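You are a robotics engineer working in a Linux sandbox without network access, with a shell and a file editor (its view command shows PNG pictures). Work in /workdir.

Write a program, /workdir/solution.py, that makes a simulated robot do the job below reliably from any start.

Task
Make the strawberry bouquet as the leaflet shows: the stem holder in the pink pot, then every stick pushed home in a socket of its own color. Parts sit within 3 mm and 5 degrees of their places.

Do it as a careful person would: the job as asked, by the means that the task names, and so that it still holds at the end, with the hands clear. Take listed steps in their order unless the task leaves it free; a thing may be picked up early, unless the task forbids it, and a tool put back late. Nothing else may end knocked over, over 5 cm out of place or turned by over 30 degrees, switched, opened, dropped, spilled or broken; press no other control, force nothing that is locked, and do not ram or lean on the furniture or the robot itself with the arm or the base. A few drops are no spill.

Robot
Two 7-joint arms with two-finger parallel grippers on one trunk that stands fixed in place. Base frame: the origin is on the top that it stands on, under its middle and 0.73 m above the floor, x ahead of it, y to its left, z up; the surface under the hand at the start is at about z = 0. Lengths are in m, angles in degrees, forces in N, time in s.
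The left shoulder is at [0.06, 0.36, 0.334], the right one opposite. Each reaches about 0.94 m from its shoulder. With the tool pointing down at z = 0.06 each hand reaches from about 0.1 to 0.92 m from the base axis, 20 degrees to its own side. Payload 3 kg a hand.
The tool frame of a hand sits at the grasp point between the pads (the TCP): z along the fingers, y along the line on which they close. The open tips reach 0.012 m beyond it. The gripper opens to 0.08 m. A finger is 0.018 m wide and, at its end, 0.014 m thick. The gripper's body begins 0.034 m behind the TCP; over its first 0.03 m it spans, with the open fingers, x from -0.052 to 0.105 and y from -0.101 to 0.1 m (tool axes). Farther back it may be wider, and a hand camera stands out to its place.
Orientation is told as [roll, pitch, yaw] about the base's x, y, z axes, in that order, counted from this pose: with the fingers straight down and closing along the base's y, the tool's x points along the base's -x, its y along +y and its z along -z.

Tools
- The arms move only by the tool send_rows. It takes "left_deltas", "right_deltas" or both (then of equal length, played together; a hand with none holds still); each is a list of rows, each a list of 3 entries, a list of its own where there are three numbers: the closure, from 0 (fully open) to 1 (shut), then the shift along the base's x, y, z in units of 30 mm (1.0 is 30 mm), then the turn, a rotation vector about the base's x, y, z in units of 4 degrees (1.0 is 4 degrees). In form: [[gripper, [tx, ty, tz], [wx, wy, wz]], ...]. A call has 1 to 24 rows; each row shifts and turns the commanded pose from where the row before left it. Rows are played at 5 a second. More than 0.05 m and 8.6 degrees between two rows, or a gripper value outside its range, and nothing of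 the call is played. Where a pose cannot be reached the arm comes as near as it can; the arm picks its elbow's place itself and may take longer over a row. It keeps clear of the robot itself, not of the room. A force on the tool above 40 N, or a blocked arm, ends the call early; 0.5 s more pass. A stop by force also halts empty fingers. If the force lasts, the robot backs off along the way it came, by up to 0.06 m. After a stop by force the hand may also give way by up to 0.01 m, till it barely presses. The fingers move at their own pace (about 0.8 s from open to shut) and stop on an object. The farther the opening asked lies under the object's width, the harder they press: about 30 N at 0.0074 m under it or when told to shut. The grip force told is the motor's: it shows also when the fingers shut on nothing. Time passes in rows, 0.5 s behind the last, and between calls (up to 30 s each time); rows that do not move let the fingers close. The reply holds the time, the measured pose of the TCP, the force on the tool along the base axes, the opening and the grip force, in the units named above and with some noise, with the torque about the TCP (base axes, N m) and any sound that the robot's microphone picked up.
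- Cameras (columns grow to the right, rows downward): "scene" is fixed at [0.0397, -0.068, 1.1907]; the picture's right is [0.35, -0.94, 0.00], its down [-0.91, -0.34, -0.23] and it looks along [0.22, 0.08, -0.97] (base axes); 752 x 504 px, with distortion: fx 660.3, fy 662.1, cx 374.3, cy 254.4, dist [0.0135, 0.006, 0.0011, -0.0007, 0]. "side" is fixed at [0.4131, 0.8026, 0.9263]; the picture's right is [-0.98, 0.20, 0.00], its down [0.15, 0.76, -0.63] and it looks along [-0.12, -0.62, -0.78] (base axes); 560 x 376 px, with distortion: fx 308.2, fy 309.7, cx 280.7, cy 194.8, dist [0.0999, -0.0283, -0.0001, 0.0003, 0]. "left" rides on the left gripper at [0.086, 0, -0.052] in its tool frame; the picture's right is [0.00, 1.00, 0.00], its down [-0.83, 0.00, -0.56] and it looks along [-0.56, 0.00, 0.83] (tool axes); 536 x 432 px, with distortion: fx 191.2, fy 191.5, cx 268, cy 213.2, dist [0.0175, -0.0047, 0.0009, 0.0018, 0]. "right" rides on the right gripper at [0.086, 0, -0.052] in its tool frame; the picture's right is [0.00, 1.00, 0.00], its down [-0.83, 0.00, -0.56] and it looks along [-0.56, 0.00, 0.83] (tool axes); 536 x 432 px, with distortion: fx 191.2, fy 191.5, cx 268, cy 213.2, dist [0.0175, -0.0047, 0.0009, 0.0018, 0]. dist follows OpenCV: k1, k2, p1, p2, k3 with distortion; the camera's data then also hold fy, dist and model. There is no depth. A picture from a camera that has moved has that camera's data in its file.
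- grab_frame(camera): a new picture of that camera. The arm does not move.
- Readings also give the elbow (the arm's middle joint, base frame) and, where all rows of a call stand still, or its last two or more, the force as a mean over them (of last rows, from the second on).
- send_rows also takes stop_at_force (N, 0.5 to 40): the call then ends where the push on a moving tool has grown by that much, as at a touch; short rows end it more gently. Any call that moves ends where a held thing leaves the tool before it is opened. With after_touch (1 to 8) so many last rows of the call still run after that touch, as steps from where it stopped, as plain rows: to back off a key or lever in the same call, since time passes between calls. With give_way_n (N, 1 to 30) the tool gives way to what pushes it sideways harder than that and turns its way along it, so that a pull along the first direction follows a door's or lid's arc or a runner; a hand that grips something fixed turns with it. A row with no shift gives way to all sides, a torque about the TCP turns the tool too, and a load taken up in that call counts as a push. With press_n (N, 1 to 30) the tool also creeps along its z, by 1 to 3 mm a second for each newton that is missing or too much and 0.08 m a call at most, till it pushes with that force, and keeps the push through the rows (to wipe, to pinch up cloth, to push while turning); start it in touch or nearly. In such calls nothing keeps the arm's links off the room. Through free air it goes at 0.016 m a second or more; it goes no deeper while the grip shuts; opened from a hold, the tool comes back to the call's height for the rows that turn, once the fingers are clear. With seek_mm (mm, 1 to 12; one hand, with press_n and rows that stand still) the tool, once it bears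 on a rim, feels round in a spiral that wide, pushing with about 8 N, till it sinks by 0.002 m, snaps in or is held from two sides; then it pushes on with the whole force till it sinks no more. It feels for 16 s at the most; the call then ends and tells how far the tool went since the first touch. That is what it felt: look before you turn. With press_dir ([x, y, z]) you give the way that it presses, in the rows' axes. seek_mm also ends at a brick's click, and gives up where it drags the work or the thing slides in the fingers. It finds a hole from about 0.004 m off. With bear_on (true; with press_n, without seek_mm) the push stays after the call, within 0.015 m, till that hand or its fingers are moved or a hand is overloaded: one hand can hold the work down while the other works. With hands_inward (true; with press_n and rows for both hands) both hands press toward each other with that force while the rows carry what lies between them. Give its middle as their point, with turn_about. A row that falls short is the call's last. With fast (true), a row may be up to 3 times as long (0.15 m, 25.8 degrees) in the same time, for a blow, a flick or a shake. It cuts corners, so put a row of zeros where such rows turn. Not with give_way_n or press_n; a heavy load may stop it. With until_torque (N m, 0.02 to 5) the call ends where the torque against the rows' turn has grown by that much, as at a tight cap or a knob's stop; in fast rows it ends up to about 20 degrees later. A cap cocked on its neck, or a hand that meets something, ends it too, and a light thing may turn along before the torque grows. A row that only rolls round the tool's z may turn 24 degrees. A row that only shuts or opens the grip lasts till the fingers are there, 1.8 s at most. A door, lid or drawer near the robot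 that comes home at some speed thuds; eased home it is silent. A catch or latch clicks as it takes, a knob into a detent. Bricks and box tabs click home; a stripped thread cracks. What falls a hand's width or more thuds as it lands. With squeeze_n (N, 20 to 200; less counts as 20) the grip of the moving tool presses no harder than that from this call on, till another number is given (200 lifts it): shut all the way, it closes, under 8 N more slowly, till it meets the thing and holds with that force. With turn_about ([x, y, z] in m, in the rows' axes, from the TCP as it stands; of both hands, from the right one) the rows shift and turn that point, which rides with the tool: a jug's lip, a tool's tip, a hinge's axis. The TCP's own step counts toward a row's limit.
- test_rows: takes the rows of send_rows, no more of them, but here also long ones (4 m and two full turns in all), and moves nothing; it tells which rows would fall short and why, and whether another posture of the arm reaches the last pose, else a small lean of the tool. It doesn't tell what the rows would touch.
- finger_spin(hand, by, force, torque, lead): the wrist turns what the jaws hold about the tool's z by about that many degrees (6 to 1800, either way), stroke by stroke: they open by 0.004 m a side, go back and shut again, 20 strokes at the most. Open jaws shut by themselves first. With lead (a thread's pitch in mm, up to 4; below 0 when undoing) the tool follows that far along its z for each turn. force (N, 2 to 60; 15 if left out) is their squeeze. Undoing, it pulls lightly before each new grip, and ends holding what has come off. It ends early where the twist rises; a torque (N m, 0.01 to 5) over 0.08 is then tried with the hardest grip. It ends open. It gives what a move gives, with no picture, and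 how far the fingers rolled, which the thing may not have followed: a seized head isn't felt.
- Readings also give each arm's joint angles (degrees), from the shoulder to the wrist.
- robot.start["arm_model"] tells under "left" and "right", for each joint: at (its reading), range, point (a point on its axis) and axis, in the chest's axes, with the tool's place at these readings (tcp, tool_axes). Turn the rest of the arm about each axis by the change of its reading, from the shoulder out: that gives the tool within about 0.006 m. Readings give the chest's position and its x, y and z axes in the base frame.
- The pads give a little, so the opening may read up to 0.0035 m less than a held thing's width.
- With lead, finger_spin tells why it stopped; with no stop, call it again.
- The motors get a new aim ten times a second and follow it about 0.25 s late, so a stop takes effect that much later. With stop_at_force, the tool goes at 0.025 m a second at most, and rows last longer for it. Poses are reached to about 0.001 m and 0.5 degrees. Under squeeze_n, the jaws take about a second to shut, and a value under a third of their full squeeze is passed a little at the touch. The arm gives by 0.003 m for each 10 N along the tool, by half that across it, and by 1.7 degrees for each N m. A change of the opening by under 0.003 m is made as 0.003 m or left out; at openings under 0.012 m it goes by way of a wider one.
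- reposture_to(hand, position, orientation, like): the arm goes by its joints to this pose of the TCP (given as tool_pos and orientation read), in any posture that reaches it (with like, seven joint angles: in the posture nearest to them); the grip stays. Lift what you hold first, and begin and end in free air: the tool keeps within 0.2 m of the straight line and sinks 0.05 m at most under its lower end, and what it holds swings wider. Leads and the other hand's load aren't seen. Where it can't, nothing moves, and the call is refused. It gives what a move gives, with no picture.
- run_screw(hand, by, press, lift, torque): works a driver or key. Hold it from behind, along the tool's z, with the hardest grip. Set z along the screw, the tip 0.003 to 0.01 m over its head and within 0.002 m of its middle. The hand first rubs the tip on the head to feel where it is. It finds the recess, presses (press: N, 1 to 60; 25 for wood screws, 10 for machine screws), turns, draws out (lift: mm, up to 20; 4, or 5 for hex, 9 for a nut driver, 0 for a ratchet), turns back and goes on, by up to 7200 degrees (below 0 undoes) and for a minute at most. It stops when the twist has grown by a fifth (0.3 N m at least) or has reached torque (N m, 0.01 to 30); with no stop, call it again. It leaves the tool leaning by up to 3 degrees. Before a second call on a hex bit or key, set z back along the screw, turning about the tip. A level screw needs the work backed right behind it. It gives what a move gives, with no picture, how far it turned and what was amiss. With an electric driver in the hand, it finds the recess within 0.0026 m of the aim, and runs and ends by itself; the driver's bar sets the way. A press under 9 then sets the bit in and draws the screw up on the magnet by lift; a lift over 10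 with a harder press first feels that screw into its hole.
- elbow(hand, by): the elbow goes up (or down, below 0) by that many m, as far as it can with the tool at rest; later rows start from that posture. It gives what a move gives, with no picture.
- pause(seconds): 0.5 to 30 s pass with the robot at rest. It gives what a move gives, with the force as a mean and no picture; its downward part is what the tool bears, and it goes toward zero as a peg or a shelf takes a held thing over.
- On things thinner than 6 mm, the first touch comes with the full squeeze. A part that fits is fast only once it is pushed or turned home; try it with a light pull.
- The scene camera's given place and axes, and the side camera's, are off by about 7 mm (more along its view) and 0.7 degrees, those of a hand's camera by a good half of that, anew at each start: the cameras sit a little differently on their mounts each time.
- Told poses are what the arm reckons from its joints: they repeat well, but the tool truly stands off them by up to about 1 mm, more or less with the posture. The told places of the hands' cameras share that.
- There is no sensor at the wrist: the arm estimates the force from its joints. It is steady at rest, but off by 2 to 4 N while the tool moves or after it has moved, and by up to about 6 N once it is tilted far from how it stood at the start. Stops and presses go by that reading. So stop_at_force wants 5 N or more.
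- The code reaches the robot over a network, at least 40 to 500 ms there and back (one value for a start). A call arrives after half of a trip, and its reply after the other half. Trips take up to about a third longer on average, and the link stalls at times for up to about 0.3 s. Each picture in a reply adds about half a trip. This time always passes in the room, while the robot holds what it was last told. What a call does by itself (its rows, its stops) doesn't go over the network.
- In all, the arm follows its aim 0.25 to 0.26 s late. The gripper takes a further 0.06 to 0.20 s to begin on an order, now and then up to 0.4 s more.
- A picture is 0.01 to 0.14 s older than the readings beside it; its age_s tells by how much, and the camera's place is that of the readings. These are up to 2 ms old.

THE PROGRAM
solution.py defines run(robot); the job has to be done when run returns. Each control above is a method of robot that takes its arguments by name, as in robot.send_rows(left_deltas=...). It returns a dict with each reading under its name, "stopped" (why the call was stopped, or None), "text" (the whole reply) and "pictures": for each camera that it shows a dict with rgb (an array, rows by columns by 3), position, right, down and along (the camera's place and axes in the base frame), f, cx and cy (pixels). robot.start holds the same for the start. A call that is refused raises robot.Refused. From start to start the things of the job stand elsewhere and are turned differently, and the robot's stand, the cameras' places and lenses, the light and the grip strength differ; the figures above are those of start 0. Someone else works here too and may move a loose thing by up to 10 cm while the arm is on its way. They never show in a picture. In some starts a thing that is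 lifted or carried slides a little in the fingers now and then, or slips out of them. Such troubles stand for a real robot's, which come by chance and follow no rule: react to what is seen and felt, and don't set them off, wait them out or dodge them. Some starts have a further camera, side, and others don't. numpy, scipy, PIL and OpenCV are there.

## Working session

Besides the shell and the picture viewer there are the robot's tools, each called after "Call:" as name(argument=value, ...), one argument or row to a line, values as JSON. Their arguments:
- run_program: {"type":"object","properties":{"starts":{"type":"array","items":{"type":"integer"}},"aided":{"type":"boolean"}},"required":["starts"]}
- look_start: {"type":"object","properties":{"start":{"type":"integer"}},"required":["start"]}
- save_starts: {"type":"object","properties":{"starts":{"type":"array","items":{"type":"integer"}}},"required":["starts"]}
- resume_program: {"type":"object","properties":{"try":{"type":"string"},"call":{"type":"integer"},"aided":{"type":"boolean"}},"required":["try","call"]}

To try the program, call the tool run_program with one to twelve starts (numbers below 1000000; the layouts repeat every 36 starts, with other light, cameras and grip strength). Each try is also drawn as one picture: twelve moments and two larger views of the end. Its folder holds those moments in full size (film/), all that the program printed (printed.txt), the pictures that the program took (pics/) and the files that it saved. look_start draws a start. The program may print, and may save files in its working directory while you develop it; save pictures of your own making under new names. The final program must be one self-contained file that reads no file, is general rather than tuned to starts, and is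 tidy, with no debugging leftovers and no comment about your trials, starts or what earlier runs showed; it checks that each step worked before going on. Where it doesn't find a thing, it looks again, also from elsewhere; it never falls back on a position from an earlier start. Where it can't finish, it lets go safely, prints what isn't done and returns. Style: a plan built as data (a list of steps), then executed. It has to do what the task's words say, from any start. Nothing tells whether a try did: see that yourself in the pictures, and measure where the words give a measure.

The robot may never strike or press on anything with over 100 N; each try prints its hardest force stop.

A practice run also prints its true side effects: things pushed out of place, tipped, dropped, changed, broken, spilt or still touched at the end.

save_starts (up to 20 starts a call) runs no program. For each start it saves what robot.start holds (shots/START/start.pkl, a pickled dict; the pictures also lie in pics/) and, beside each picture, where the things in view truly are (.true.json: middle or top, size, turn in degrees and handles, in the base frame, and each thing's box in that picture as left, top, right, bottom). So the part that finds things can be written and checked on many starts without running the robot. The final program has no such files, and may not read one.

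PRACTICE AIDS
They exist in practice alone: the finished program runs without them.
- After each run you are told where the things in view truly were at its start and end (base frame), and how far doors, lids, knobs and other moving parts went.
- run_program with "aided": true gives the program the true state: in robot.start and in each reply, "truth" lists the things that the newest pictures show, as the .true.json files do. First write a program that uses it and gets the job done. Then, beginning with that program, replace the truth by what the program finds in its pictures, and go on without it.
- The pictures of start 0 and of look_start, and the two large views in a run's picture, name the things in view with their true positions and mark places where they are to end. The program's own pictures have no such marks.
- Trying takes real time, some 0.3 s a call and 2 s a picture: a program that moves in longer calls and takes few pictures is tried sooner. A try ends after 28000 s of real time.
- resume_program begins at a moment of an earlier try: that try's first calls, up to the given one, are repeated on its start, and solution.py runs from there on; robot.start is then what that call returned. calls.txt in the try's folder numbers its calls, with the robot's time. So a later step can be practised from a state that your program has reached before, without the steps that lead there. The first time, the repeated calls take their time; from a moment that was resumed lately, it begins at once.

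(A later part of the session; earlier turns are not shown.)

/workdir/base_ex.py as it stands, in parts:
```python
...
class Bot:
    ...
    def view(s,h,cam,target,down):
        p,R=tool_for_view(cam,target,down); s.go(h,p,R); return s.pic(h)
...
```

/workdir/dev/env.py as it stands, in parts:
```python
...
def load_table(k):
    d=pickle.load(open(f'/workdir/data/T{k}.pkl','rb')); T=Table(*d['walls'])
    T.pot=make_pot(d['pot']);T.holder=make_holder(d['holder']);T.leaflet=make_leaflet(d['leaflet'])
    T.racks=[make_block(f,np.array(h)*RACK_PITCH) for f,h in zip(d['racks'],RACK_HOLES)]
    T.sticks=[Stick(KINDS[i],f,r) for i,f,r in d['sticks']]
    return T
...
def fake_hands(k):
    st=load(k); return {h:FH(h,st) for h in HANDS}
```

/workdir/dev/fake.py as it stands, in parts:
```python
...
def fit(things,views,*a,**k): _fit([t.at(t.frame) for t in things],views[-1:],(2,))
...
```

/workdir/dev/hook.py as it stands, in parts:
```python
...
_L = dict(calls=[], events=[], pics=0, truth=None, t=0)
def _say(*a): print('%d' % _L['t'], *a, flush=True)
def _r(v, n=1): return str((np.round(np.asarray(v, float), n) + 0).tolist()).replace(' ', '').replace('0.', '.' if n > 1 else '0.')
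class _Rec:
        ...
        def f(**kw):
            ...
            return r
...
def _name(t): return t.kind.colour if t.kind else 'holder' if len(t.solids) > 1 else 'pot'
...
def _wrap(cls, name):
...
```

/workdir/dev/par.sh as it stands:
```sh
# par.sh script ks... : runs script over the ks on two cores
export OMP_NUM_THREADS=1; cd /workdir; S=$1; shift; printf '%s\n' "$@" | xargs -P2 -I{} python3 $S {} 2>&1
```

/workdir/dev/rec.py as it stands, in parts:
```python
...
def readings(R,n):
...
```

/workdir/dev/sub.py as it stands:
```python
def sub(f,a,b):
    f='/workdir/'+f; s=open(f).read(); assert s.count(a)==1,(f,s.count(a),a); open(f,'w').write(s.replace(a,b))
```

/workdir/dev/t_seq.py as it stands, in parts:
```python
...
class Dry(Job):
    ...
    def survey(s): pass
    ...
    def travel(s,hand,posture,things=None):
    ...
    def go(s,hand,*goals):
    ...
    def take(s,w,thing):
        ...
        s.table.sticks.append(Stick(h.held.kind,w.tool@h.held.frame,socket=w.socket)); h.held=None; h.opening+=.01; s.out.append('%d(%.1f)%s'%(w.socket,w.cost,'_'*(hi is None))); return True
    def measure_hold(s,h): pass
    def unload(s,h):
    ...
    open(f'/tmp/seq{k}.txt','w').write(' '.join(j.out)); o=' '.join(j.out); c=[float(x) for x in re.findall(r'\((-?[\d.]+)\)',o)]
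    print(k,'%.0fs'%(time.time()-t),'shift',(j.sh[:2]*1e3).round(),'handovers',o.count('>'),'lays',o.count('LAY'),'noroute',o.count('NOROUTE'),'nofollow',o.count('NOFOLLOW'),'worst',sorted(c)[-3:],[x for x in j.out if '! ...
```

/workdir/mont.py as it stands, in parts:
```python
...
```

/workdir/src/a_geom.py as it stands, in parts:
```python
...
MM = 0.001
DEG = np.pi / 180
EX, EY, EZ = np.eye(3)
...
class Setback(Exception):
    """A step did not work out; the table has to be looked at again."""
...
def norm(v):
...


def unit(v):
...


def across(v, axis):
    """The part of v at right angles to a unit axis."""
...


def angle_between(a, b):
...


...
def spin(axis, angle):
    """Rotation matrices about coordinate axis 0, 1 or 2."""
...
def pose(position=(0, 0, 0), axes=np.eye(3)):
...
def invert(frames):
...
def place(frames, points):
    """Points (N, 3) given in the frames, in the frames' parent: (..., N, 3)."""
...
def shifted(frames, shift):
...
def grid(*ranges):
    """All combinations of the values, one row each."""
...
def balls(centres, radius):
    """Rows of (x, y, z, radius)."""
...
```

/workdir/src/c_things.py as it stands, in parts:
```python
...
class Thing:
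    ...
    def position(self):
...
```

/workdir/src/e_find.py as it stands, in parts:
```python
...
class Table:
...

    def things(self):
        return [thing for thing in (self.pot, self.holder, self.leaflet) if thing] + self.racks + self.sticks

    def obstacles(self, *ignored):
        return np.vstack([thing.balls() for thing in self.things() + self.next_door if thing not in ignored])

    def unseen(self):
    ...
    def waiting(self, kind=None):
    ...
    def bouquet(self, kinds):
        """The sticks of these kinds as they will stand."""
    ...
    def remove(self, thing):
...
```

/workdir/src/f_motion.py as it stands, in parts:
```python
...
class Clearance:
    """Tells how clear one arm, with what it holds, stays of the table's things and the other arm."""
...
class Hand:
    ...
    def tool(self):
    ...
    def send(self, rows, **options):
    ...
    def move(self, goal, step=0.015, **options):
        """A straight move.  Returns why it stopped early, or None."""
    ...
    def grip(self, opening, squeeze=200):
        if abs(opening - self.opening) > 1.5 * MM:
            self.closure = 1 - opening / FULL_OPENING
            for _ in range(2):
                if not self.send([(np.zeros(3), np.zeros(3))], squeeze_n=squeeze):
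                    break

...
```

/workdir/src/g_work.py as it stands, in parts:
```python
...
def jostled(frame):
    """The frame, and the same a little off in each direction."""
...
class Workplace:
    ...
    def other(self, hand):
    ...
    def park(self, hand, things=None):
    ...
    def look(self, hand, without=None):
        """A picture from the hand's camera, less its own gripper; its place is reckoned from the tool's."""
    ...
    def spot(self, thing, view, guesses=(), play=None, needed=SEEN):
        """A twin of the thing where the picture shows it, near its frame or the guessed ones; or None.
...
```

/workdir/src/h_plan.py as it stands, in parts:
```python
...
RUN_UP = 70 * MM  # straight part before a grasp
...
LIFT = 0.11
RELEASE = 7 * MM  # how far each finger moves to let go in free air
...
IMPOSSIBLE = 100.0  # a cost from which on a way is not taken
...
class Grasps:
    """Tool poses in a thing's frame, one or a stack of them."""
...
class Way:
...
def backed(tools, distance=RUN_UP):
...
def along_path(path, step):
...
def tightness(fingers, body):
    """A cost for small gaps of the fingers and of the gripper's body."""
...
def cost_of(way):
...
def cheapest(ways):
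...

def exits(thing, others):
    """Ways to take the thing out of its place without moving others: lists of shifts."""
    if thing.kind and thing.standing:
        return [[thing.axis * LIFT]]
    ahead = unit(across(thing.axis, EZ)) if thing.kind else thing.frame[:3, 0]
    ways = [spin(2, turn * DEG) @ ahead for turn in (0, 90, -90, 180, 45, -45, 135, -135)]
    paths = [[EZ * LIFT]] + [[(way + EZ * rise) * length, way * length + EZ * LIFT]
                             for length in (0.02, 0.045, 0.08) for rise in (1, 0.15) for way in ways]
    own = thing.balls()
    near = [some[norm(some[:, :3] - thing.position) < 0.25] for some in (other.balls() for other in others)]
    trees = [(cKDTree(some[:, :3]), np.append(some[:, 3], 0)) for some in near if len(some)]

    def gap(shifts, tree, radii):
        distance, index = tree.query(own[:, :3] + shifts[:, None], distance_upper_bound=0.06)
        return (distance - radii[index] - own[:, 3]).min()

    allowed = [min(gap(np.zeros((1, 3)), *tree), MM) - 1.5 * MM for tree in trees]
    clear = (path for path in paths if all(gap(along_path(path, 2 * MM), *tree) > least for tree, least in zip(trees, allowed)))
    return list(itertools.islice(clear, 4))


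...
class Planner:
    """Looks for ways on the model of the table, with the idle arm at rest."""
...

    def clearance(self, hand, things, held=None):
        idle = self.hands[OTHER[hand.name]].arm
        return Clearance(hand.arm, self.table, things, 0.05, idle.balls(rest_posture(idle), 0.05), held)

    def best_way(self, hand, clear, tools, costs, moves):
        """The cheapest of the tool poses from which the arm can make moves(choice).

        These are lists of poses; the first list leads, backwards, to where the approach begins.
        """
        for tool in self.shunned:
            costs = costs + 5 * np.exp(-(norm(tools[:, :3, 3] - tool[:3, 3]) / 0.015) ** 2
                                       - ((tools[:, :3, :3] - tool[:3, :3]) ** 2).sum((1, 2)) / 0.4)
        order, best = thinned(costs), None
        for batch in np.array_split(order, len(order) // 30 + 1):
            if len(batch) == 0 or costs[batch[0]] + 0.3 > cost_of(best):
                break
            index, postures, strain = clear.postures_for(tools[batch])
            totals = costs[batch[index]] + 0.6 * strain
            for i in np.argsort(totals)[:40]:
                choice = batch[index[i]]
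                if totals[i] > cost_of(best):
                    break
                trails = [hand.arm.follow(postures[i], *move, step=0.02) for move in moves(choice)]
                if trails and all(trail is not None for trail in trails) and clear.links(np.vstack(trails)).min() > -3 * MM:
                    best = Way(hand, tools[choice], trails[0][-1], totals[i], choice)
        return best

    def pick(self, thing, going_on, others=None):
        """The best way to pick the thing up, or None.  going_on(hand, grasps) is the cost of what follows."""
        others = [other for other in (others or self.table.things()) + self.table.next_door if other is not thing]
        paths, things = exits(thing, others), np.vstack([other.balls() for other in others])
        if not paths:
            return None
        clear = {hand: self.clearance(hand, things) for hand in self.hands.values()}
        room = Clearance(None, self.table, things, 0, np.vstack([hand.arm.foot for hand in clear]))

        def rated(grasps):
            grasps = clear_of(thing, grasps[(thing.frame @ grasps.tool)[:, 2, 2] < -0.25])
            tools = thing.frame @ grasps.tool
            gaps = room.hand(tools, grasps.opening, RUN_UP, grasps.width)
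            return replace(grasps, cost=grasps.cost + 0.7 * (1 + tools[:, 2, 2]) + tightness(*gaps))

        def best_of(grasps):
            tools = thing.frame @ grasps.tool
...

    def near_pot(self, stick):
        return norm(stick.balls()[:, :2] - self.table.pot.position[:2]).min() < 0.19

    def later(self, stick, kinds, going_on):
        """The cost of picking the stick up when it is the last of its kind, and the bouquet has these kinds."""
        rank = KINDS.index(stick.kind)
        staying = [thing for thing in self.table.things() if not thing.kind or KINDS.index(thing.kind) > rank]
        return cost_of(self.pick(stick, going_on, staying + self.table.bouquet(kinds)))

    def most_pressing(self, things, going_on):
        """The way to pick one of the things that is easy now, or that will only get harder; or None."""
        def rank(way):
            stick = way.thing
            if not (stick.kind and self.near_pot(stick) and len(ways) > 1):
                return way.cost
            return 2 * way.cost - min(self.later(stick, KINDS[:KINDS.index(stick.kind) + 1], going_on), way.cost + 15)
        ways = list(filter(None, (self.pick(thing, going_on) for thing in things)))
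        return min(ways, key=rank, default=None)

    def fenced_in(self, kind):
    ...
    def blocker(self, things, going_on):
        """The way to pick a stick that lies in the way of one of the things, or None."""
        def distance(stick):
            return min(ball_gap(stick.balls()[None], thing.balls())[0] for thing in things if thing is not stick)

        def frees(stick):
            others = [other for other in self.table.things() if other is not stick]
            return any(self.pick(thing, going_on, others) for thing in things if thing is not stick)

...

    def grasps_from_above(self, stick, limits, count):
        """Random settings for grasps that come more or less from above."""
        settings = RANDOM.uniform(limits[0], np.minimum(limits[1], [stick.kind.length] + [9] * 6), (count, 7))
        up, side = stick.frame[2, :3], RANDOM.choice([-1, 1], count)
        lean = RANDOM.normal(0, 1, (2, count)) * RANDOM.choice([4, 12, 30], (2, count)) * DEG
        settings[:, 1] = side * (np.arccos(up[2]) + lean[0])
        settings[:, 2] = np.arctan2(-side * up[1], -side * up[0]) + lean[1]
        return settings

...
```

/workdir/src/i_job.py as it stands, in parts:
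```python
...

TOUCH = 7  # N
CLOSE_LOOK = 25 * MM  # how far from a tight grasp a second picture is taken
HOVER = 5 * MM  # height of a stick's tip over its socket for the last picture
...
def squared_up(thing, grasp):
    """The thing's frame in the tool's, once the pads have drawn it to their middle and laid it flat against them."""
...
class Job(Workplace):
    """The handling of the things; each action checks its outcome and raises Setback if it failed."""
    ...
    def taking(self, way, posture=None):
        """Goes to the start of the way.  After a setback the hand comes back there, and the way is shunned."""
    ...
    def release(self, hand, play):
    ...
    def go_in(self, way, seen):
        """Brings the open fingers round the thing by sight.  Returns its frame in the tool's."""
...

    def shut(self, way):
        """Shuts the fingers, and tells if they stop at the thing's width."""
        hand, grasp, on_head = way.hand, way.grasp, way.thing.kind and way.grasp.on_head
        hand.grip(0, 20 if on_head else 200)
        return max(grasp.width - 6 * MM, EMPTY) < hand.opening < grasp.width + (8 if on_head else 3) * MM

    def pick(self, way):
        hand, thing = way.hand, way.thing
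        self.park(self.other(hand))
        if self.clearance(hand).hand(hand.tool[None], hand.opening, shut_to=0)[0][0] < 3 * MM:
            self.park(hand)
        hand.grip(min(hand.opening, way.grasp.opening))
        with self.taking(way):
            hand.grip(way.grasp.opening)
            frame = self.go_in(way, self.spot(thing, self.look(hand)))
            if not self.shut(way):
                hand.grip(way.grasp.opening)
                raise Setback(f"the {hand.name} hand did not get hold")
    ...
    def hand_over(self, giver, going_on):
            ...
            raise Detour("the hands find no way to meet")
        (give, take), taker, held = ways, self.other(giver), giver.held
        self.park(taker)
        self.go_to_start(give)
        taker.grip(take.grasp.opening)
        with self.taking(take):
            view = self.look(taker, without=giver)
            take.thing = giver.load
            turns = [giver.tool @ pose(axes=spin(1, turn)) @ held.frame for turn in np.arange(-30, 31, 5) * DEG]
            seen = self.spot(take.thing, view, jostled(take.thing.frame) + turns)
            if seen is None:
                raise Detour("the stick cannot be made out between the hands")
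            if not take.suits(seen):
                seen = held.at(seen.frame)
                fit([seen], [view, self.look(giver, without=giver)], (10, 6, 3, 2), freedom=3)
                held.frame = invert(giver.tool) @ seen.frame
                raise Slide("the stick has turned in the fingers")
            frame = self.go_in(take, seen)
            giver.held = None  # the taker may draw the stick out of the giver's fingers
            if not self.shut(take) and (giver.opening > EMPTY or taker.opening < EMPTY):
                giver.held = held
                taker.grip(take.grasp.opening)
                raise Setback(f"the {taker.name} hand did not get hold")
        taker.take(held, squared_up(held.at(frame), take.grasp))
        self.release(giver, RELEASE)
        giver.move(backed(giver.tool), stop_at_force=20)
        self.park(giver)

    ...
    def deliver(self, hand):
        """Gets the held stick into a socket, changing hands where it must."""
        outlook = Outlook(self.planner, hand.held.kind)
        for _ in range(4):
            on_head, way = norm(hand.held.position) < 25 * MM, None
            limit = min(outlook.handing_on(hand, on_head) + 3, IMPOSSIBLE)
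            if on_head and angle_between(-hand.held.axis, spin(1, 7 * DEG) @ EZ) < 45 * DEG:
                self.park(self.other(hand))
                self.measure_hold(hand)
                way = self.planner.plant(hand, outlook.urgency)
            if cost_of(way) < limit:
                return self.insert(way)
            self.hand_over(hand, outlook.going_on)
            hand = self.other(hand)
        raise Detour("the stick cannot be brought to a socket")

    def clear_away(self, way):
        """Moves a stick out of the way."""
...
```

```bash
cd /workdir; cat > /tmp/e.py <<'E'
exec(open('dev/sub.py').read())
H='src/h_plan.py'; J='src/i_job.py'
sub(H,'''def exits(thing, others):
    """Ways to take the thing out of its place without moving others: lists of shifts."""
    if thing.kind and thing.standing:
        return [[thing.axis * LIFT]]
    ahead = unit(across(thing.axis, EZ)) if thing.kind else thing.frame[:3, 0]
    ways = [spin(2, turn * DEG) @ ahead for turn in (0, 90, -90, 180, 45, -45, 135, -135)]
    paths = [[EZ * LIFT]] + [[(way + EZ * rise) * length, way * length + EZ * LIFT]
                             for length in (0.02, 0.045, 0.08) for rise in (1, 0.15) for way in ways]
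    own = thing.balls()
''','''def clear_paths(thing, others, paths):
    """Those of the paths (lists of shifts) on which the thing moves none of the others."""
    own = thing.balls()
''')
sub(H,'''    clear = (path for path in paths if all(gap(along_path(path, 2 * MM), *tree) > least for tree, least in zip(trees, allowed)))
    return list(itertools.islice(clear, 4))
''','''    return (path for path in paths if all(gap(along_path(path, 2 * MM), *tree) > least for tree, least in zip(trees, allowed)))


def bearings(thing, turns):
    """Level directions, in degrees from that of a lying stick."""
    ahead = unit(across(thing.axis, EZ)) if thing.kind else thing.frame[:3, 0]
    return spin(2, np.array(turns) * DEG) @ ahead


def exits(thing, others):
    """A few paths that take the thing out of its place."""
    if thing.kind and thing.standing:
        return [[thing.axis * LIFT]]
    paths = [[EZ * LIFT]] + [[(way + EZ * rise) * length, way * length + EZ * LIFT] for length in (0.02, 0.045, 0.08)
                             for rise in (1, 0.15) for way in bearings(thing, (0, 90, -90, 180, 45, -45, 135, -135))]
    return list(itertools.islice(clear_paths(thing, others, paths), 4))


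def fingertip_holds(stick):
    """Grasps that only rest the ends of both fingers on a lying stick's head, a little above it to begin with."""
    turns, leans = grid(np.arange(0, 360, 15), np.arange(-30, 31, 10)).T * DEG
    tools = pose(stick.position + EZ * (stick.kind.thickness / 2 + 3 * MM), spin(2, turns) @ spin(1, leans) @ TOOL_DOWN)
    lowest_edge = np.outer(-np.sign(tools[:, 2, 0].round(2)) * FINGER_BOXES[0, 1], EX) + EZ * FINGER_BOXES[0, 5]
    opening = np.full(len(tools), (6 if stick.kind.flat else 24) * MM)
    return Grasps(invert(stick.frame) @ tools @ pose(-lowest_edge), opening, opening, 2 * np.abs(leans), np.zeros((len(tools), 7)))
''')
sub(H,'''        others = [other for other in (others or self.table.things()) + self.table.next_door if other is not thing]
        paths, things = exits(thing, others), np.vstack([other.balls() for other in others])
        if not paths:
            return None
        clear = {hand: self.clearance(hand, things) for hand in self.hands.values()}
        room = Clearance(None, self.table, things, 0, np.vstack([hand.arm.foot for hand in clear]))
''','''        others = [other for other in (others or self.table.things()) + self.table.next_door if other is not thing]
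        paths = exits(thing, others)
        if not paths:
            return None
        clear, room = self.clearances(np.vstack([other.balls() for other in others]))
''')
sub(H,'''        clear = {hand: self.clearance(hand, things) for hand in self.hands.values()}
        room = Clearance(None, self.table, things, 0, np.vstack([hand.arm.foot for hand in clear]))
        for hold in holds:''','''        clear, room = self.clearances(things)
        for hold in holds:''')
sub(H,'''    def best_way(self, hand, clear,''','''    def clearances(self, things):
        """The clearance of each hand's arm, and that of a gripper on its own."""
        return ({hand: self.clearance(hand, things) for hand in self.hands.values()},
                Clearance(None, self.table, things, 0, np.vstack([hand.arm.foot for hand in self.hands.values()])))

    def best_way(self, hand, clear,''')
sub(H,'''    def near_pot(self, stick):''','''    def drag(self, stick, going_on):
        """The best way to press on a lying stick's head and slide it to where it is easier to pick up, or None."""
        others = [other for other in self.table.things() if other is not stick]
        clear, room = self.clearances(self.table.obstacles(stick))
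        grasps, ways = fingertip_holds(stick), []
        tools = stick.frame @ grasps.tool
        paths = [[way * length] for length in (0.04, 0.08, 0.12) for way in bearings(stick, np.arange(0, 360, 22.5))]
        for (shift,) in clear_paths(stick, others + self.table.next_door, paths):
            would_roll = (np.abs(tools[:, :3, 1] @ unit(shift)) < 0.85) & (not stick.kind.flat)
            costs = grasps.cost + 30 * norm(shift) + IMPOSSIBLE * would_roll + np.max([tightness(*room.hand(
                shifted(tools, step), grasps.opening, RUN_UP)) for step in along_path([shift], 0.015)], 0)
            way = cheapest([self.best_way(hand, clear[hand], tools, costs, lambda choice, shift=shift: (
                [backed(tools[choice])], [shifted(tools[choice], shift), backed(shifted(tools[choice], shift))])) for hand in clear])
            if way and way.cost < cost_of(cheapest(ways)):
                afterwards = cost_of(self.pick(stick.at(shifted(stick.frame, shift)), going_on, others))
                ways.append(replace(way, thing=stick, grasp=grasps[way.choice], exit=[shift], cost=way.cost + afterwards))
        return cheapest([way for way in ways if way.cost < IMPOSSIBLE])

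    def near_pot(self, stick):''')
sub(J,'''    def shut(self, way):
        """Shuts the fingers, and tells if they stop at the thing's width."""
        hand, grasp, on_head = way.hand, way.grasp, way.thing.kind and way.grasp.on_head
        hand.grip(0, 20 if on_head else 200)
        return max(grasp.width - 6 * MM, EMPTY) < hand.opening < grasp.width + (8 if on_head else 3) * MM

    def pick(self, way):
        hand, thing = way.hand, way.thing
        self.park(self.other(hand))
        if self.clearance(hand).hand(hand.tool[None], hand.opening, shut_to=0)[0][0] < 3 * MM:
            self.park(hand)
        hand.grip(min(hand.opening, way.grasp.opening))
        with self.taking(way):
            hand.grip(way.grasp.opening)
            frame = self.go_in(way, self.spot(thing, self.look(hand)))
            if not self.shut(way):
''','''    def shut(self, way, squeeze):
        """Shuts the fingers, and tells if they stop at the thing's width."""
        hand, grasp, on_head = way.hand, way.grasp, way.thing.kind and way.grasp.on_head
        hand.grip(0, GENTLE if on_head else squeeze)
        return max(grasp.width - 6 * MM, EMPTY) < hand.opening < grasp.width + (8 if on_head else 3) * MM

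    @contextmanager
    def reaching(self, way):
        """Brings the hand to a thing on the table, and gives the thing's frame in the tool's."""
        hand = way.hand
        self.park(self.other(hand))
        if self.clearance(hand).hand(hand.tool[None], hand.opening, shut_to=0)[0][0] < 3 * MM:
            self.park(hand)
        hand.grip(min(hand.opening, way.grasp.opening))
        with self.taking(way):
            hand.grip(way.grasp.opening)
            yield self.go_in(way, self.spot(way.thing, self.look(hand)))

    def drag(self, way):
        """Slides a lying stick along under the fingertips."""
        hand, press = way.hand, dict(press_n=6, press_dir=[0, 0, -1])
        with self.reaching(way):
            hand.send([(np.zeros(3), np.zeros(3))] * 5, **press)
            hand.move(shifted(hand.tool, way.exit[0]), step=6 * MM, **press)
        way.thing.frame = shifted(way.thing.frame, way.exit[0])
        hand.move(backed(hand.tool), step=0.01, stop_at_force=20)
        self.survey()

    def pick(self, way):
        hand, thing = way.hand, way.thing
        with self.reaching(way) as frame:
            if not self.shut(way, FIRM):
''')
sub(J,'''            giver.held = None  # the taker may draw the stick out of the giver's fingers
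            if not self.shut(take) and (giver.opening > EMPTY or taker.opening < EMPTY):
                giver.held = held
                taker.grip(take.grasp.opening)
                raise Setback(f"the {taker.name} hand did not get hold")
        taker.take(held, squared_up(held.at(frame), take.grasp))
        self.release(giver, RELEASE)
''','''            giver.grip(0, GENTLE)  # a stick breaks between two firm grips
            giver.held = None  # the taker may draw the stick out of the giver's fingers
            if not self.shut(take, GENTLE) and (giver.opening > EMPTY or taker.opening < EMPTY):
                giver.held = held
                taker.grip(take.grasp.opening)
                raise Setback(f"the {taker.name} hand did not get hold")
        taker.take(held, squared_up(held.at(frame), take.grasp))
        self.release(giver, RELEASE)
        if not take.grasp.on_head:
            taker.grip(0, FIRM)
''')
sub(J,'''TOUCH = 7  # N
''','''TOUCH, GENTLE, FIRM = 7, 20, 30  # N: a touch, the grip on a head, and that on a shaft
''')
sub(J,'''            turns = [giver.tool @ pose(axes=spin(1, turn)) @ held.frame for turn in np.arange(-30, 31, 5) * DEG]
            seen = self.spot(take.thing, view, jostled(take.thing.frame) + turns)
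            if seen is None:
''','''            seen = self.spot(take.thing, view, jostled(take.thing.frame), needed=2 * SEEN)
            if seen is None:
                swung = giver.tool @ pose(axes=spin(1, np.arange(-120, 121, 5) * DEG)) @ held.frame
                seen = self.spot(take.thing, view, [*jostled(take.thing.frame), *swung])
            if seen is None:
''')
E
python3 /tmp/e.py; grep -n "EX\b" src/a_geom.py | head -3; sed -n 18,26p src/a_geom.py; sed -n 60,76p src/a_geom.py; sed -n 70,120p dev/hook.py | cut -c1-260
```

```text
21:EX, EY, EZ = np.eye(3)

MM = 0.001
DEG = np.pi / 180
EX, EY, EZ = np.eye(3)
HANDS = ("left", "right")
OTHER = {"left": "right", "right": "left"}
RANDOM = np.random.default_rng(0)


def heading(azimuth, elevation=0.0):
    flat = np.cos(elevation)
    return np.stack(np.broadcast_arrays(flat * np.cos(azimuth), flat * np.sin(azimuth), np.sin(elevation)), -1)


def spin(axis, angle):
    """Rotation matrices about coordinate axis 0, 1 or 2."""
    i, j = (axis + 1) % 3, (axis + 2) % 3
    out = np.zeros(np.shape(angle) + (3, 3))
    out[..., axis, axis] = 1
    out[..., i, i] = out[..., j, j] = np.cos(angle)
    out[..., j, i] = np.sin(angle)
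    out[..., i, j] = -out[..., j, i]
    return out


def turn_onto(a, b):
    r = f(s, w, far); m = r[0].frame @ SOCKETS[w.socket][1]; d = w.hand.load.tip - m[:3, 3]; x = unit(across(w.hand.tool[:3, 0], m[:3, 2]))
    if not far: _say('    off', _r(np.array([d @ x, d @ np.cross(m[:3, 2], x), d @ m[:3, 2]]) * 1e3), 'ang %.1f' % (angle_between(w.hand.load.axis, m[:3, 2]) / DEG))
    return r
@_wrap(Job, 'ease')
def _(f, s, h, goal, *a, **k):
    r = f(s, h, goal, *a, **k)
    if r: _say('    touch short %.1f' % (r * 1e3))
    return r
def _grasp(what, w, t): _say(what, w.hand.name, _name(t), _r(t.position, 3), 'set', _r(w.grasp.settings / GRASP_UNITS, 0).replace('.0', ''), 'cost %.1f' % w.cost, 'exit', w.exit and len(w.exit), 'call', len(_L['calls']))
@_wrap(Job, 'pick')
def _(f, s, w):
    _grasp('  PICK', w, w.thing); return f(s, w)
@_wrap(Job, 'go_in')
def _(f, s, w, seen):
    if not w.exit: _grasp('  TAKE', w, w.thing)
    return f(s, w, seen)
@_wrap(Job, 'shut')
def _(f, s, w):
    r = f(s, w); _say('    shut %.1f of %.1f' % (w.hand.opening * 1e3, w.grasp.width * 1e3)); return r
@_wrap(Job, 'insert')
def _(f, s, w):
    _say('  INSERT', w.hand.name, w.socket, 'cost %.1f' % w.cost, 'call', len(_L['calls'])); return f(s, w)
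@_wrap(Job, 'set_down')
def _(f, s, w, t):
    _say('  SET DOWN', _r(t[:3, 3], 3), 'call', len(_L['calls'])); return f(s, w, t)
@_wrap(Job, 'release')
def _(f, s, h, *a):
    if h.held: _L['events'].append(dict(what='release', hand=h.name, thing=_thing(h.load)))
    return f(s, h, *a)
def run(robot):
    import sys, io
    out, t0 = sys.stdout, _tm.process_time()
    sys.stdout = log = io.StringIO()
    try: _run(_Rec(robot))
    except Exception: print(_tb.format_exc())
    finally: sys.stdout = out
    text = log.getvalue(); open('log.txt', 'w').write(text)
    _pk.dump(dict(start={k: v for k, v in robot.start.items()}, **_L), open('rec.pkl', 'wb'))
    lines = text.splitlines()
    print('\n'.join(l[:110] for l in lines if l[:1].isalpha())[-600:]); print('t %.0f cpu %.0f calls %d pics %d' % (_L['t'], _tm.process_time() - t0, len(_L['calls']), _L['pics']))
```

```bash
cd /workdir; cat > /tmp/e.py <<'E'
exec(open('dev/sub.py').read())
H='src/h_plan.py'; J='src/i_job.py'
sub('src/f_motion.py','''        if abs(opening - self.opening) > 1.5 * MM:''','''        if opening == 0 or abs(opening - self.opening) > 1.5 * MM:''')
sub(J,'''        for _ in range(4):
            if not wanted():
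                raise Setback("the next thing is not in sight")
            way = self.planner.most_pressing(wanted(), going_on)
            if way:
                self.pick(way)
                return way.hand
            way = self.planner.blocker(wanted(), going_on)
            if way is None:
                break
            self.clear_away(way)
''','''        for _ in range(6):
            if not wanted():
                raise Setback("the next thing is not in sight")
            planner = self.planner
            if way := planner.most_pressing(wanted(), going_on):
                self.pick(way)
                return way.hand
            if way := cheapest([planner.drag(thing, going_on) for thing in wanted() if thing.kind and not thing.standing]):
                self.drag(way)
            elif way := planner.blocker(wanted(), going_on):
                self.clear_away(way)
            else:
                break
''')
sub('dev/hook.py','''def _(f, s, w):
    r = f(s, w); _say('    shut %.1f of %.1f' % (w.hand.opening * 1e3, w.grasp.width * 1e3)); return r''','''def _(f, s, w, *a):
    r = f(s, w, *a); _say('    shut %.1f of %.1f' % (w.hand.opening * 1e3, w.grasp.width * 1e3), 'grips', s.readings['left_grip_force'], s.readings['right_grip_force']); return r
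@_wrap(Job, 'drag')
def _(f, s, w):
    _say('DRAG', w.hand.name, _name(w.thing), _r(w.thing.position, 3), 'by', _r(w.exit[0], 3), 'z', _r(w.tool[:3, 2], 2), 'cost %.1f' % w.cost, 'call', len(_L['calls'])); return f(s, w)''')
sub('dev/t_seq.py','''    def measure_hold(s,h): pass''','''    def drag(s,w):
        s.park(s.other(w.hand)); w.hand.opening=float(w.grasp.opening); s.travel(w.hand,w.posture); e=shifted(w.tool,w.exit[0]); s.go(w.hand,w.tool,e,backed(e)); s.park(w.hand)
        w.thing.frame=shifted(w.thing.frame,w.exit[0]); s.out.append('DRAG%s%s(%.1f)'%(w.thing.kind.colour,np.round(w.exit[0][:2],2),w.cost))
    def measure_hold(s,h): pass''')
sub('dev/t_seq.py',"""'lays',o.count('LAY'),""","""'lays',o.count('LAY'),'drags',o.count('DRAG'),""")
E
python3 /tmp/e.py; bash dev/par.sh dev/t_seq.py 22 29 | tail; for k in 22 29; do cut -c1-900 /tmp/seq$k.txt; echo; done
```

```text
29 78s shift [0. 0.] handovers 10 lays 0 drags 2 noroute 0 nofollow 0 worst [8.3, 9.0, 13.2] []
22 79s shift [0. 0.] handovers 13 lays 6 drags 0 noroute 0 nofollow 0 worst [7.3, 8.8, 14.6] ['!!! the next thing is out of reach']
| holder:lH0(0.1) | w:rH40(1.0) LAY[ 0.38 -0.48](7.3) | w:rS70(1.7) LAY[ 0.3 -0.5](6.4) | w:rH104(1.4) LAY[ 0.33 -0.49](5.1) | w:rS70(1.8) LAY[ 0.3  -0.53](5.4) | w:lH40(2.1) LAY[0.36 0.44](4.0) | r:lS-95(4.6) LAY[0.5  0.38](4.4) !!! the next thing is out of reach | w:rH60(0.7) >lS-90(5.1) >rH-20(1.4) 2(0.0) | w:lH-10(0.6) 1(0.0) | w:lH60(1.7) >rS-90(5.2) >lH-30(1.4) 3(0.1) | w:lS100(8.8) >rH10(0.9) 4(0.3) | r:lH0(0.6) 5(0.0) | r:lH10(0.6) 6(0.1) | r:lS110(4.0) >rH20(1.1) 7(0.0) | r:rS92(6.5) >lH0(1.3) 8(0.1) | p:rH-20(0.7) 15(0.1) | p:rH-10(1.0) 12(0.4) | p:rH-20(0.9) 11(0.3) | p:lS-84(5.4)* >rH-30(2.3) 10(0.2) | p:rS90(3.7) >lH0(1.0) 9(0.0) | p:rS90(3.8) >lH0(0.8) 16(0.0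) | p:lS90(3.7) >rH-20(1.1) 13(0.1) | p:rH-68(14.6)* >lS-110(4.8) >rH-10(1.5) 14(0.2)

| holder:lH0(0.1) | g:lH0(0.7) 0(0.0) | w:lH-20(0.6) 4(0.0) | w:lH20(0.6) 1(0.0) | w:lH-20(0.8) 2(0.0) | w:lS90(5.3) >rH10(0.8) 3(0.1) | r:rS90(4.4) >lH-30(1.0) 5(0.0) DRAGred[-0.   -0.04](8.3) | r:rS89(6.5)* >lH0(1.7) 6(0.1) | r:rH94(13.2)* >lS110(5.5) >rH20(1.6) 7(0.0) DRAGred[-0.02  0.03](9.0) | r:lS92(7.6) >rH10(2.0) 8(0.1) | p:rH-10(0.6) 15(0.0) | p:lH-10(0.7) 16(0.0)_ | p:rH-10(0.7) 11(0.1) | p:rH-20(0.7) 10(0.1) | p:rS90(4.1) >lH-10(0.9) 9(0.0) ~4 | p:lS90(3.6) >rH-20(1.1) 12(0.0) | p:lS90(3.7) >rH-10(1.0) 14(0.2) | p:lS-90(4.0) >rH-10(1.7) 13(0.2)
```

```bash
cd /workdir; cat > /tmp/t.py <<'E'
exec(open('dev/env.py').read())
T=load_table(22); P=Planner(T,fake_hands(22),[])
g=T.waiting(KINDS[0])[0]; print(g.position,g.tip, T.right, [h.arm.foot for h in P.hands.values()][1])
for drop in (0,1):
    if drop: T.sticks=[s for s in T.sticks if not(s.racked and s.kind is KINDS[1])]
    others=[o for o in T.things() if o is not g]; clear,room=P.clearances(T.obstacles(g)); G=fingertip_holds(g); tools=g.frame@G.tool
    paths=[[w*l] for l in (.04,.08,.12) for w in bearings(g,np.arange(0,360,22.5))]
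    for (sh,) in clear_paths(g,others,paths):
        roll=(np.abs(tools[:,:3,1]@unit(sh))<.85)
        gaps=np.array([room.hand(shifted(tools,st),G.opening,RUN_UP) for st in along_path([sh],.015)]).min(0)
        c=G.cost+IMPOSSIBLE*roll+tightness(*gaps); i=np.argmin(c)
        w=[cost_of(P.best_way(h,clear[h],tools,c,lambda ch:([backed(tools[ch])],[shifted(tools[ch],sh),backed(shifted(tools[ch],sh))]))) for h in clear]
        print(drop,sh,'%.1f'%c[i],gaps[:,i],np.round(w,1),'after %.1f'%cost_of(P.pick(g.at(shifted(g.frame,sh)),anyhow,others)))
E
python3 /tmp/t.py
```

```text
[ 0.212 -0.427  0.016] [ 0.204 -0.313  0.028] -0.7159999999999999 [[ 0.06  -0.36   0.02   0.105]
 [ 0.06  -0.36   0.09   0.08 ]
 [-0.01  -0.36   0.04   0.105]]
0 [ 0.003 -0.04   0.   ] 1.9 [0.014 0.006] [100. 100.] after 2.1
0 [ 0.018 -0.036  0.   ] 102.9 [0.01  0.002] [100. 100.] after 4.8
0 [0.013 0.038 0.   ] 109.3 [ 0.014 -0.009] [100. 100.] after 8.5
0 [-0.003  0.04   0.   ] 108.0 [ 0.01  -0.006] [100. 100.] after 6.8
0 [-0.018  0.036  0.   ] 107.5 [ 0.012 -0.005] [100. 100.] after 7.9
0 [-0.03   0.026  0.   ] 112.4 [ 0.002 -0.017] [100. 100.] after 11.2
0 [-0.038  0.013  0.   ] 122.9 [-0.006 -0.028] [100. 100.] after 100.0
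0 [-0.04  -0.003  0.   ] 111.0 [ 0.001 -0.007] [100. 100.] after 100.0
0 [-0.036 -0.018  0.   ] 104.5 [ 0.009 -0.001] [100. 100.] after 3.2
0 [-0.026 -0.03   0.   ] 2.0 [0.014 0.005] [100. 100.] after 2.8
0 [-0.013 -0.038  0.   ] 1.9 [0.014 0.006] [100. 100.] after 2.1
0 [ 0.006 -0.08   0.   ] 1.9 [0.014 0.006] [100. 100.] after 2.3
0 [-0.006  0.08   0.   ] 110.0 [ 0.016 -0.014] [100. 100.] after 4.1
0 [-0.036  0.072  0.   ] 111.7 [ 0.012 -0.021] [100. 100.] after 4.8
0 [-0.06   0.052  0.   ] 133.9 [-0.025 -0.037] [100. 100.] after 9.0
0 [-0.076  0.025  0.   ] 145.2 [-0.043 -0.042] [100. 100.] after 100.0
0 [-0.08  -0.006  0.   ] 123.8 [-0.005 -0.036] [100. 100.] after 100.0
0 [-0.072 -0.036  0.   ] 104.9 [ 0.005 -0.001] [100. 100.] after 100.0
0 [-0.052 -0.06   0.   ] 2.0 [0.014 0.005] [100. 100.] after 100.0
0 [-0.025 -0.076  0.   ] 1.9 [0.014 0.006] [100. 100.] after 3.8
0 [ 0.008 -0.12   0.   ] 1.9 [0.014 0.006] [100. 100.] after 1.6
0 [-0.008  0.12   0.   ] 110.0 [ 0.016 -0.014] [100. 100.] after 2.5
0 [-0.054  0.107  0.   ] 115.4 [ 0.002 -0.029] [100. 100.] after 3.1
0 [-0.091  0.079  0.   ] 148.7 [-0.055 -0.033] [100. 100.] after 4.7
0 [-0.114  0.038  0.   ] 163.7 [-0.074 -0.054] [100. 100.] after 100.0
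0 [-0.12  -0.008  0.   ] 135.2 [-0.035 -0.018] [100. 100.] after 100.0
0 [-0.107 -0.054  0.   ] 104.9 [ 0.005 -0.001] [100. 100.] after 100.0
0 [-0.079 -0.091  0.   ] 103.0 [0.012 0.001] [100. 100.] after 100.0
0 [-0.038 -0.114  0.   ] 1.9 [0.014 0.006] [100. 100.] after 3.1
1 [ 0.003 -0.04   0.   ] 0.0 [0.02  0.027] [100. 100.] after 2.1
1 [ 0.018 -0.036  0.   ] 0.1 [0.013 0.02 ] [100. 100.] after 100.0
1 [0.013 0.038 0.   ] 0.1 [0.011 0.026] [100. 100.] after 7.7
1 [-0.003  0.04   0.   ] 0.2 [0.016 0.017] [  2.8 100. ] after 6.4
1 [-0.018  0.036  0.   ] 0.9 [0.014 0.018] [  3.2 100. ] after 7.3
1 [-0.03   0.026  0.   ] 101.3 [0.008 0.012] [100. 100.] after 100.0
1 [-0.038  0.013  0.   ] 101.3 [0.008 0.024] [100. 100.] after 100.0
1 [-0.04  -0.003  0.   ] 1.7 [0.005 0.024] [100. 100.] after 100.0
1 [-0.036 -0.018  0.   ] 0.8 [0.013 0.025] [100. 100.] after 3.1
1 [-0.026 -0.03   0.   ] 0.1 [0.016 0.021] [100. 100.] after 100.0
1 [-0.013 -0.038  0.   ] 0.0 [0.021 0.027] [100. 100.] after 6.9
1 [ 0.006 -0.08   0.   ] 0.0 [0.02  0.027] [100. 100.] after 2.3
1 [-0.006  0.08   0.   ] 0.3 [0.021 0.013] [  2.8 100. ] after 4.0
1 [-0.036  0.072  0.   ] 106.0 [-0.001  0.008] [100. 100.] after 4.9
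1 [-0.06   0.052  0.   ] 133.7 [-0.035 -0.012] [100. 100.] after 9.1
1 [-0.076  0.025  0.   ] 145.2 [-0.043 -0.042] [100. 100.] after 100.0
1 [-0.08  -0.006  0.   ] 120.1 [-0.018 -0.002] [100. 100.] after 100.0
1 [-0.072 -0.036  0.   ] 1.1 [0.011 0.027] [100. 100.] after 3.7
1 [-0.052 -0.06   0.   ] 0.1 [0.016 0.02 ] [100. 100.] after 100.0
1 [-0.025 -0.076  0.   ] 0.0 [0.016 0.028] [100. 100.] after 2.8
1 [ 0.008 -0.12   0.   ] 0.0 [0.02  0.027] [100. 100.] after 1.6
1 [-0.008  0.12   0.   ] 0.4 [0.021 0.013] [  2.8 100. ] after 2.5
1 [-0.054  0.107  0.   ] 114.2 [-0.012  0.005] [100. 100.] after 3.1
1 [-0.091  0.079  0.   ] 148.7 [-0.055 -0.033] [100. 100.] after 4.6
1 [-0.114  0.038  0.   ] 163.7 [-0.074 -0.054] [100. 100.] after 100.0
1 [-0.12  -0.008  0.   ] 135.0 [-0.035 -0.018] [100. 100.] after 100.0
1 [-0.107 -0.054  0.   ] 1.3 [0.009 0.025] [100. 100.] after 100.0
1 [-0.079 -0.091  0.   ] 0.2 [0.011 0.021] [100. 100.] after 100.0
1 [-0.038 -0.114  0.   ] 0.0 [0.016 0.028] [100. 100.] after 3.1
```

```bash
cd /workdir; cat > /tmp/e.py <<'E'
exec(open('dev/sub.py').read())
H='src/h_plan.py'; J='src/i_job.py'
sub(H,'''    def clearance(self, hand, things, held=None):
        idle''','''    def among(self, sticks):
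        """A planner for the same table with just these sticks on it."""
        table = copy.copy(self.table)
        table.sticks = sticks
        return Planner(table, self.hands, self.shunned)

    def without(self, *gone):
        return self.among([stick for stick in self.table.sticks if stick not in gone])

    def clearance(self, hand, things, held=None):
        idle''')
sub(H,'''    def pick(self, thing, going_on, others=None):''','''    def pick(self, thing, going_on):''')
sub(H,'''        others = [other for other in (others or self.table.things()) + self.table.next_door if other is not thing]
        paths = exits(thing, others)
        if not paths:
            return None
        clear, room = self.clearances(np.vstack([other.balls() for other in others]))
''','''        paths = exits(thing, self.table.things(thing))
        if not paths:
            return None
        clear, room = self.clearances(self.table.obstacles(thing))
''')
sub(H,'''        others = [other for other in self.table.things() if other is not stick]
        clear, room = self.clearances(self.table.obstacles(stick))
''','''        if not stick.kind or stick.standing:
            return None
        clear, room = self.clearances(self.table.obstacles(stick))
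''')
sub(H,'''clear_paths(stick, others + self.table.next_door, paths)''','''clear_paths(stick, self.table.things(stick), paths)''')
sub(H,'''cost_of(self.pick(stick.at(shifted(stick.frame, shift)), going_on, others))''','''cost_of(self.without(stick).pick(stick.at(shifted(stick.frame, shift)), going_on))''')
sub(H,'''        rank = KINDS.index(stick.kind)
        staying = [thing for thing in self.table.things() if not thing.kind or KINDS.index(thing.kind) > rank]
        return cost_of(self.pick(stick, going_on, staying + self.table.bouquet(kinds)))
''','''        staying = [other for other in self.table.sticks if KINDS.index(other.kind) > KINDS.index(stick.kind)]
        return cost_of(self.among(staying + self.table.bouquet(kinds)).pick(stick, going_on))
''')
a=open(H).read(); i=a.index('        def frees(stick):'); j=a.index('    def grasps_from_above')
open(H,'w').write(a[:i]+'''        def frees(gone):
            planner = self.without(*gone)
            return any(planner.pick(thing, going_on) for thing in things) or any(planner.drag(thing, going_on) for thing in things)

        near = sorted((stick for stick in self.table.waiting() if stick not in things and distance(stick) < 0.15), key=distance)[:8]
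        if not frees(near):
            return None
        for stick in near[::-1]:
            if frees([other for other in near if other is not stick]):
                near.remove(stick)
        return cheapest([self.pick(stick, for_laying_down) or self.pick(stick, anyhow) for stick in near])

'''+a[j:])
sub(H,'''for thing in things if thing is not stick)

        def frees''','''for thing in things)

        def frees''')
sub(J,'''[planner.drag(thing, going_on) for thing in wanted() if thing.kind and not thing.standing]''','''[planner.drag(thing, going_on) for thing in wanted()]''')
sub('src/e_find.py','''    def things(self):
        return [thing for thing in (self.pot, self.holder, self.leaflet) if thing] + self.racks + self.sticks

    def obstacles(self, *ignored):
        return np.vstack([thing.balls() for thing in self.things() + self.next_door if thing not in ignored])
''','''    def things(self, *ignored):
        every = [self.pot, self.holder, self.leaflet, *self.racks, *self.sticks, *self.next_door]
        return [thing for thing in every if thing and thing not in ignored]

    def obstacles(self, *ignored):
        return np.vstack([thing.balls() for thing in self.things(*ignored)])
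''')
sub(J,'''        for _ in range(6):
            if not wanted''','''        for _ in range(8):
            if not wanted''')
E
python3 /tmp/e.py; grep -n "\.things()\|next_door" src/*.py | cut -c1-170; bash dev/par.sh dev/t_seq.py 22 29 | tail; for k in 22; do cut -c1-500 /tmp/seq$k.txt; echo; done
```

```text
src/e_find.py:56:        self.next_door = [make_block(pose([front - 0.505, left + 0.125, 0]), (0.29, 0.22)),
src/e_find.py:66:        every = [self.pot, self.holder, self.leaflet, *self.racks, *self.sticks, *self.next_door]
src/e_find.py:163:        for thing in filter(None, [table.leaflet, table.holder] + table.next_door):
src/e_find.py:261:    fit(table.things(), views, (2, 1.5), table.things() + cameras + [view.wobble for view in views])
29 77s shift [0. 0.] handovers 10 lays 0 drags 2 noroute 0 nofollow 0 worst [8.3, 9.0, 13.2] []
22 131s shift [0. 0.] handovers 14 lays 3 drags 1 noroute 0 nofollow 0 worst [12.0, 12.0, 15.4] []
| holder:lH0(0.1) | w:rH40(1.0) LAY[ 0.45 -0.44](12.0) | w:lH40(1.5) LAY[0.47 0.41](4.2) | w:lH40(1.5) LAY[0.46 0.28](8.2) DRAGgold[-0.01  0.12](12.0) | g:lS110(5.5) >rH50(0.8) 0(0.0) | w:lH60(2.7) >rS-90(5.1) >lH-30(1.5) 4(0.0) | w:rS83(4.7)* >lH-20(1.1) 1(0.0) | w:rS70(5.4) >lH-30(1.3) 2(0.1) | w:lS111(9.2) >rH40(0.7) 3(0.1) | r:lH0(0.6) 5(0.0) | r:lH10(0.7) 6(0.1) | r:rS92(6.8) >lH10(1.5) ~4 8(0.2) | r:lS-90(7.8) >rH-20(1.9) 7(0.0) | p:rH-20(0.7) 15(0.1) | p:rH-10(1.0) 12(0.4) | p:rH-20(0.9) 
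```

```bash
cd /workdir; cat > /tmp/e.py <<'E'
exec(open('dev/sub.py').read())
J='src/i_job.py'
sub('src/e_find.py','''    fit(table.things(), views, (2, 1.5), table.things() + cameras + [view.wobble for view in views])''','''    found = table.things(*table.next_door)
    fit(found, views, (2, 1.5), found + cameras + [view.wobble for view in views])''')
E
python3 /tmp/e.py; cat dev/hook.py > dev/h_drag.py; cat >> dev/h_drag.py <<'E'
def _run(robot):
    job = Job(robot); job.survey(); done = []
    for kind in (KINDS[2], KINDS[3], KINDS[1], KINDS[2], KINDS[3]):
        for stick in job.table.waiting(kind):
            if stick.standing or stick.position[2] > .025 or any(norm(stick.position - p) < .03 for p in done): continue
            way = job.planner.drag(stick, anyhow)
            if way: break
        else: continue
        aim, ax, n = stick.position + way.exit[0], stick.axis, len(_L['calls'])
        try: job.drag(way)
        except Setback as e: print('Setback', e); job.survey()
        got = min(job.table.waiting(kind), key=lambda s: norm(s.position - aim)); done.append(got.position)
        print('RES', kind.colour, _r(way.exit[0] * 1e3, 0), 'along %.0f' % (angle_between(way.exit[0], ax) / DEG), 'miss', _r((got.position - aim) * 1e3, 0), '%.0fdeg' % (angle_between(got.axis, ax) / DEG))
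E
bash build.sh dev/h_drag.py; bash dev/par.sh dev/fake.py 1 | tail -5; cat build.sh
```

```text
2580 solution.py
RES red [8.0,-39.0,0.0] along 135 miss [0.0,0.0,0.0] 0deg
RES pink [7.0,-39.0,0.0] along 68 miss [0.0,0.0,0.0] 0deg
RES white [29.0,27.0,0.0] along 47 miss [0.0,0.0,0.0] 0deg
RES pink [34.0,21.0,0.0] along 133 miss [0.0,0.0,0.0] 0deg
t 143 cpu 19 calls 217 pics 74
cd /workdir; cat src/*.py $@ > solution.py; python3 -m py_compile solution.py && wc -l solution.py
```

Call:
run_program(
  starts=[58],
  aided=true,
)

```text
start 58: the program ran to its end; ended at 470 s after 249 calls; force stops 1, the hardest at 40 N; side effects: none; picture: runs/029_start58/film.png
truly, at the start (base frame, m): pink pot middle [0.316, -0.097, 0.038], turned -90.0 degrees; stem holder middle [0.449, 0.06, 0.028], turned -90.0 degrees; gold strawberry skewer middle [0.21, -0.382, 0.02], turned 5.0 degrees; white strawberry skewer middle [0.31, -0.226, 0.022], turned 128.0 degrees; white strawberry skewer middle [0.27, -0.341, 0.077], turned 18.0 degrees; white strawberry skewer middle [0.272, -0.401, 0.077], turned -60.0 degrees; white strawberry skewer middle [0.33, -0.279, 0.077], turned 124.0 degrees; pink strawberry skewer middle [0.27, 0.28, 0.063], turned -114.0 degrees; pink strawberry skewer middle [0.272, 0.221, 0.063], turned -98.0 degrees; pink strawberry skewer middle [0.516, 0.252, 0.023], turned -63.0 degrees; pink strawberry skewer middle [0.339, 0.007, 0.022], turned 5.0 degrees; pink strawberry skewer middle [0.37, 0.324, 0.023], turned 43.0 degrees; pink strawberry skewer middle [0.408, 0.183, 0.023], turned -18.0 degrees; pink strawberry skewer middle [0.33, 0.161, 0.063], turned -84.0 degrees; pink strawberry skewer middle [0.317, 0.016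, 0.012], turned -87.0 degrees; chocolate heart pick middle [0.221, -0.229, 0.006], turned 108.0 degrees
truly, at the end (base frame, m): pink pot middle [0.319, -0.099, 0.038], turned -87.0 degrees; stem holder middle [0.449, 0.06, 0.028], turned -90.0 degrees; gold strawberry skewer middle [0.21, -0.382, 0.02], turned 5.0 degrees; white strawberry skewer middle [0.375, -0.18, 0.022], turned 129.0 degrees; white strawberry skewer middle [0.27, -0.341, 0.077], turned 18.0 degrees; white strawberry skewer middle [0.272, -0.401, 0.077], turned -60.0 degrees; white strawberry skewer middle [0.33, -0.279, 0.077], turned 124.0 degrees; pink strawberry skewer middle [0.27, 0.28, 0.063], turned -114.0 degrees; pink strawberry skewer middle [0.272, 0.221, 0.063], turned -98.0 degrees; pink strawberry skewer middle [0.531, 0.286, 0.019], turned -66.0 degrees; pink strawberry skewer middle [0.339, 0.007, 0.022], turned 5.0 degrees; pink strawberry skewer middle [0.37, 0.324, 0.023], turned 43.0 degrees; pink strawberry skewer middle [0.427, 0.21, 0.023], turned -15.0 degrees; pink strawberry skewer middle [0.33, 0.161, 0.063], turned -84.0 degrees; pink strawberry skewer middle [0.317, 0.016, 0.012], turned -87.0 degrees; chocolate heart pick middle [0.2, -0.206, 0.006], turned 109.0 degrees
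RES red [40.0,5.0,0.0] along 23 miss [-32.0,-4.0,0.0] 0deg
RES pink [14.0,37.0,0.0] along 133 miss [1.0,-4.0,0.0] 7deg
RES white [66.0,46.0,0.0] along 24 miss [0.0,1.0,0.0] 1deg
RES red [-26.0,31.0,0.0] along 112 miss [5.0,-6.0,0.0] 1deg
RES pink [27.0,29.0,0.0] along 154 miss [-7.0,-4.0,0.0] 2deg
t 470 cpu 77 calls 249 pics 89
```

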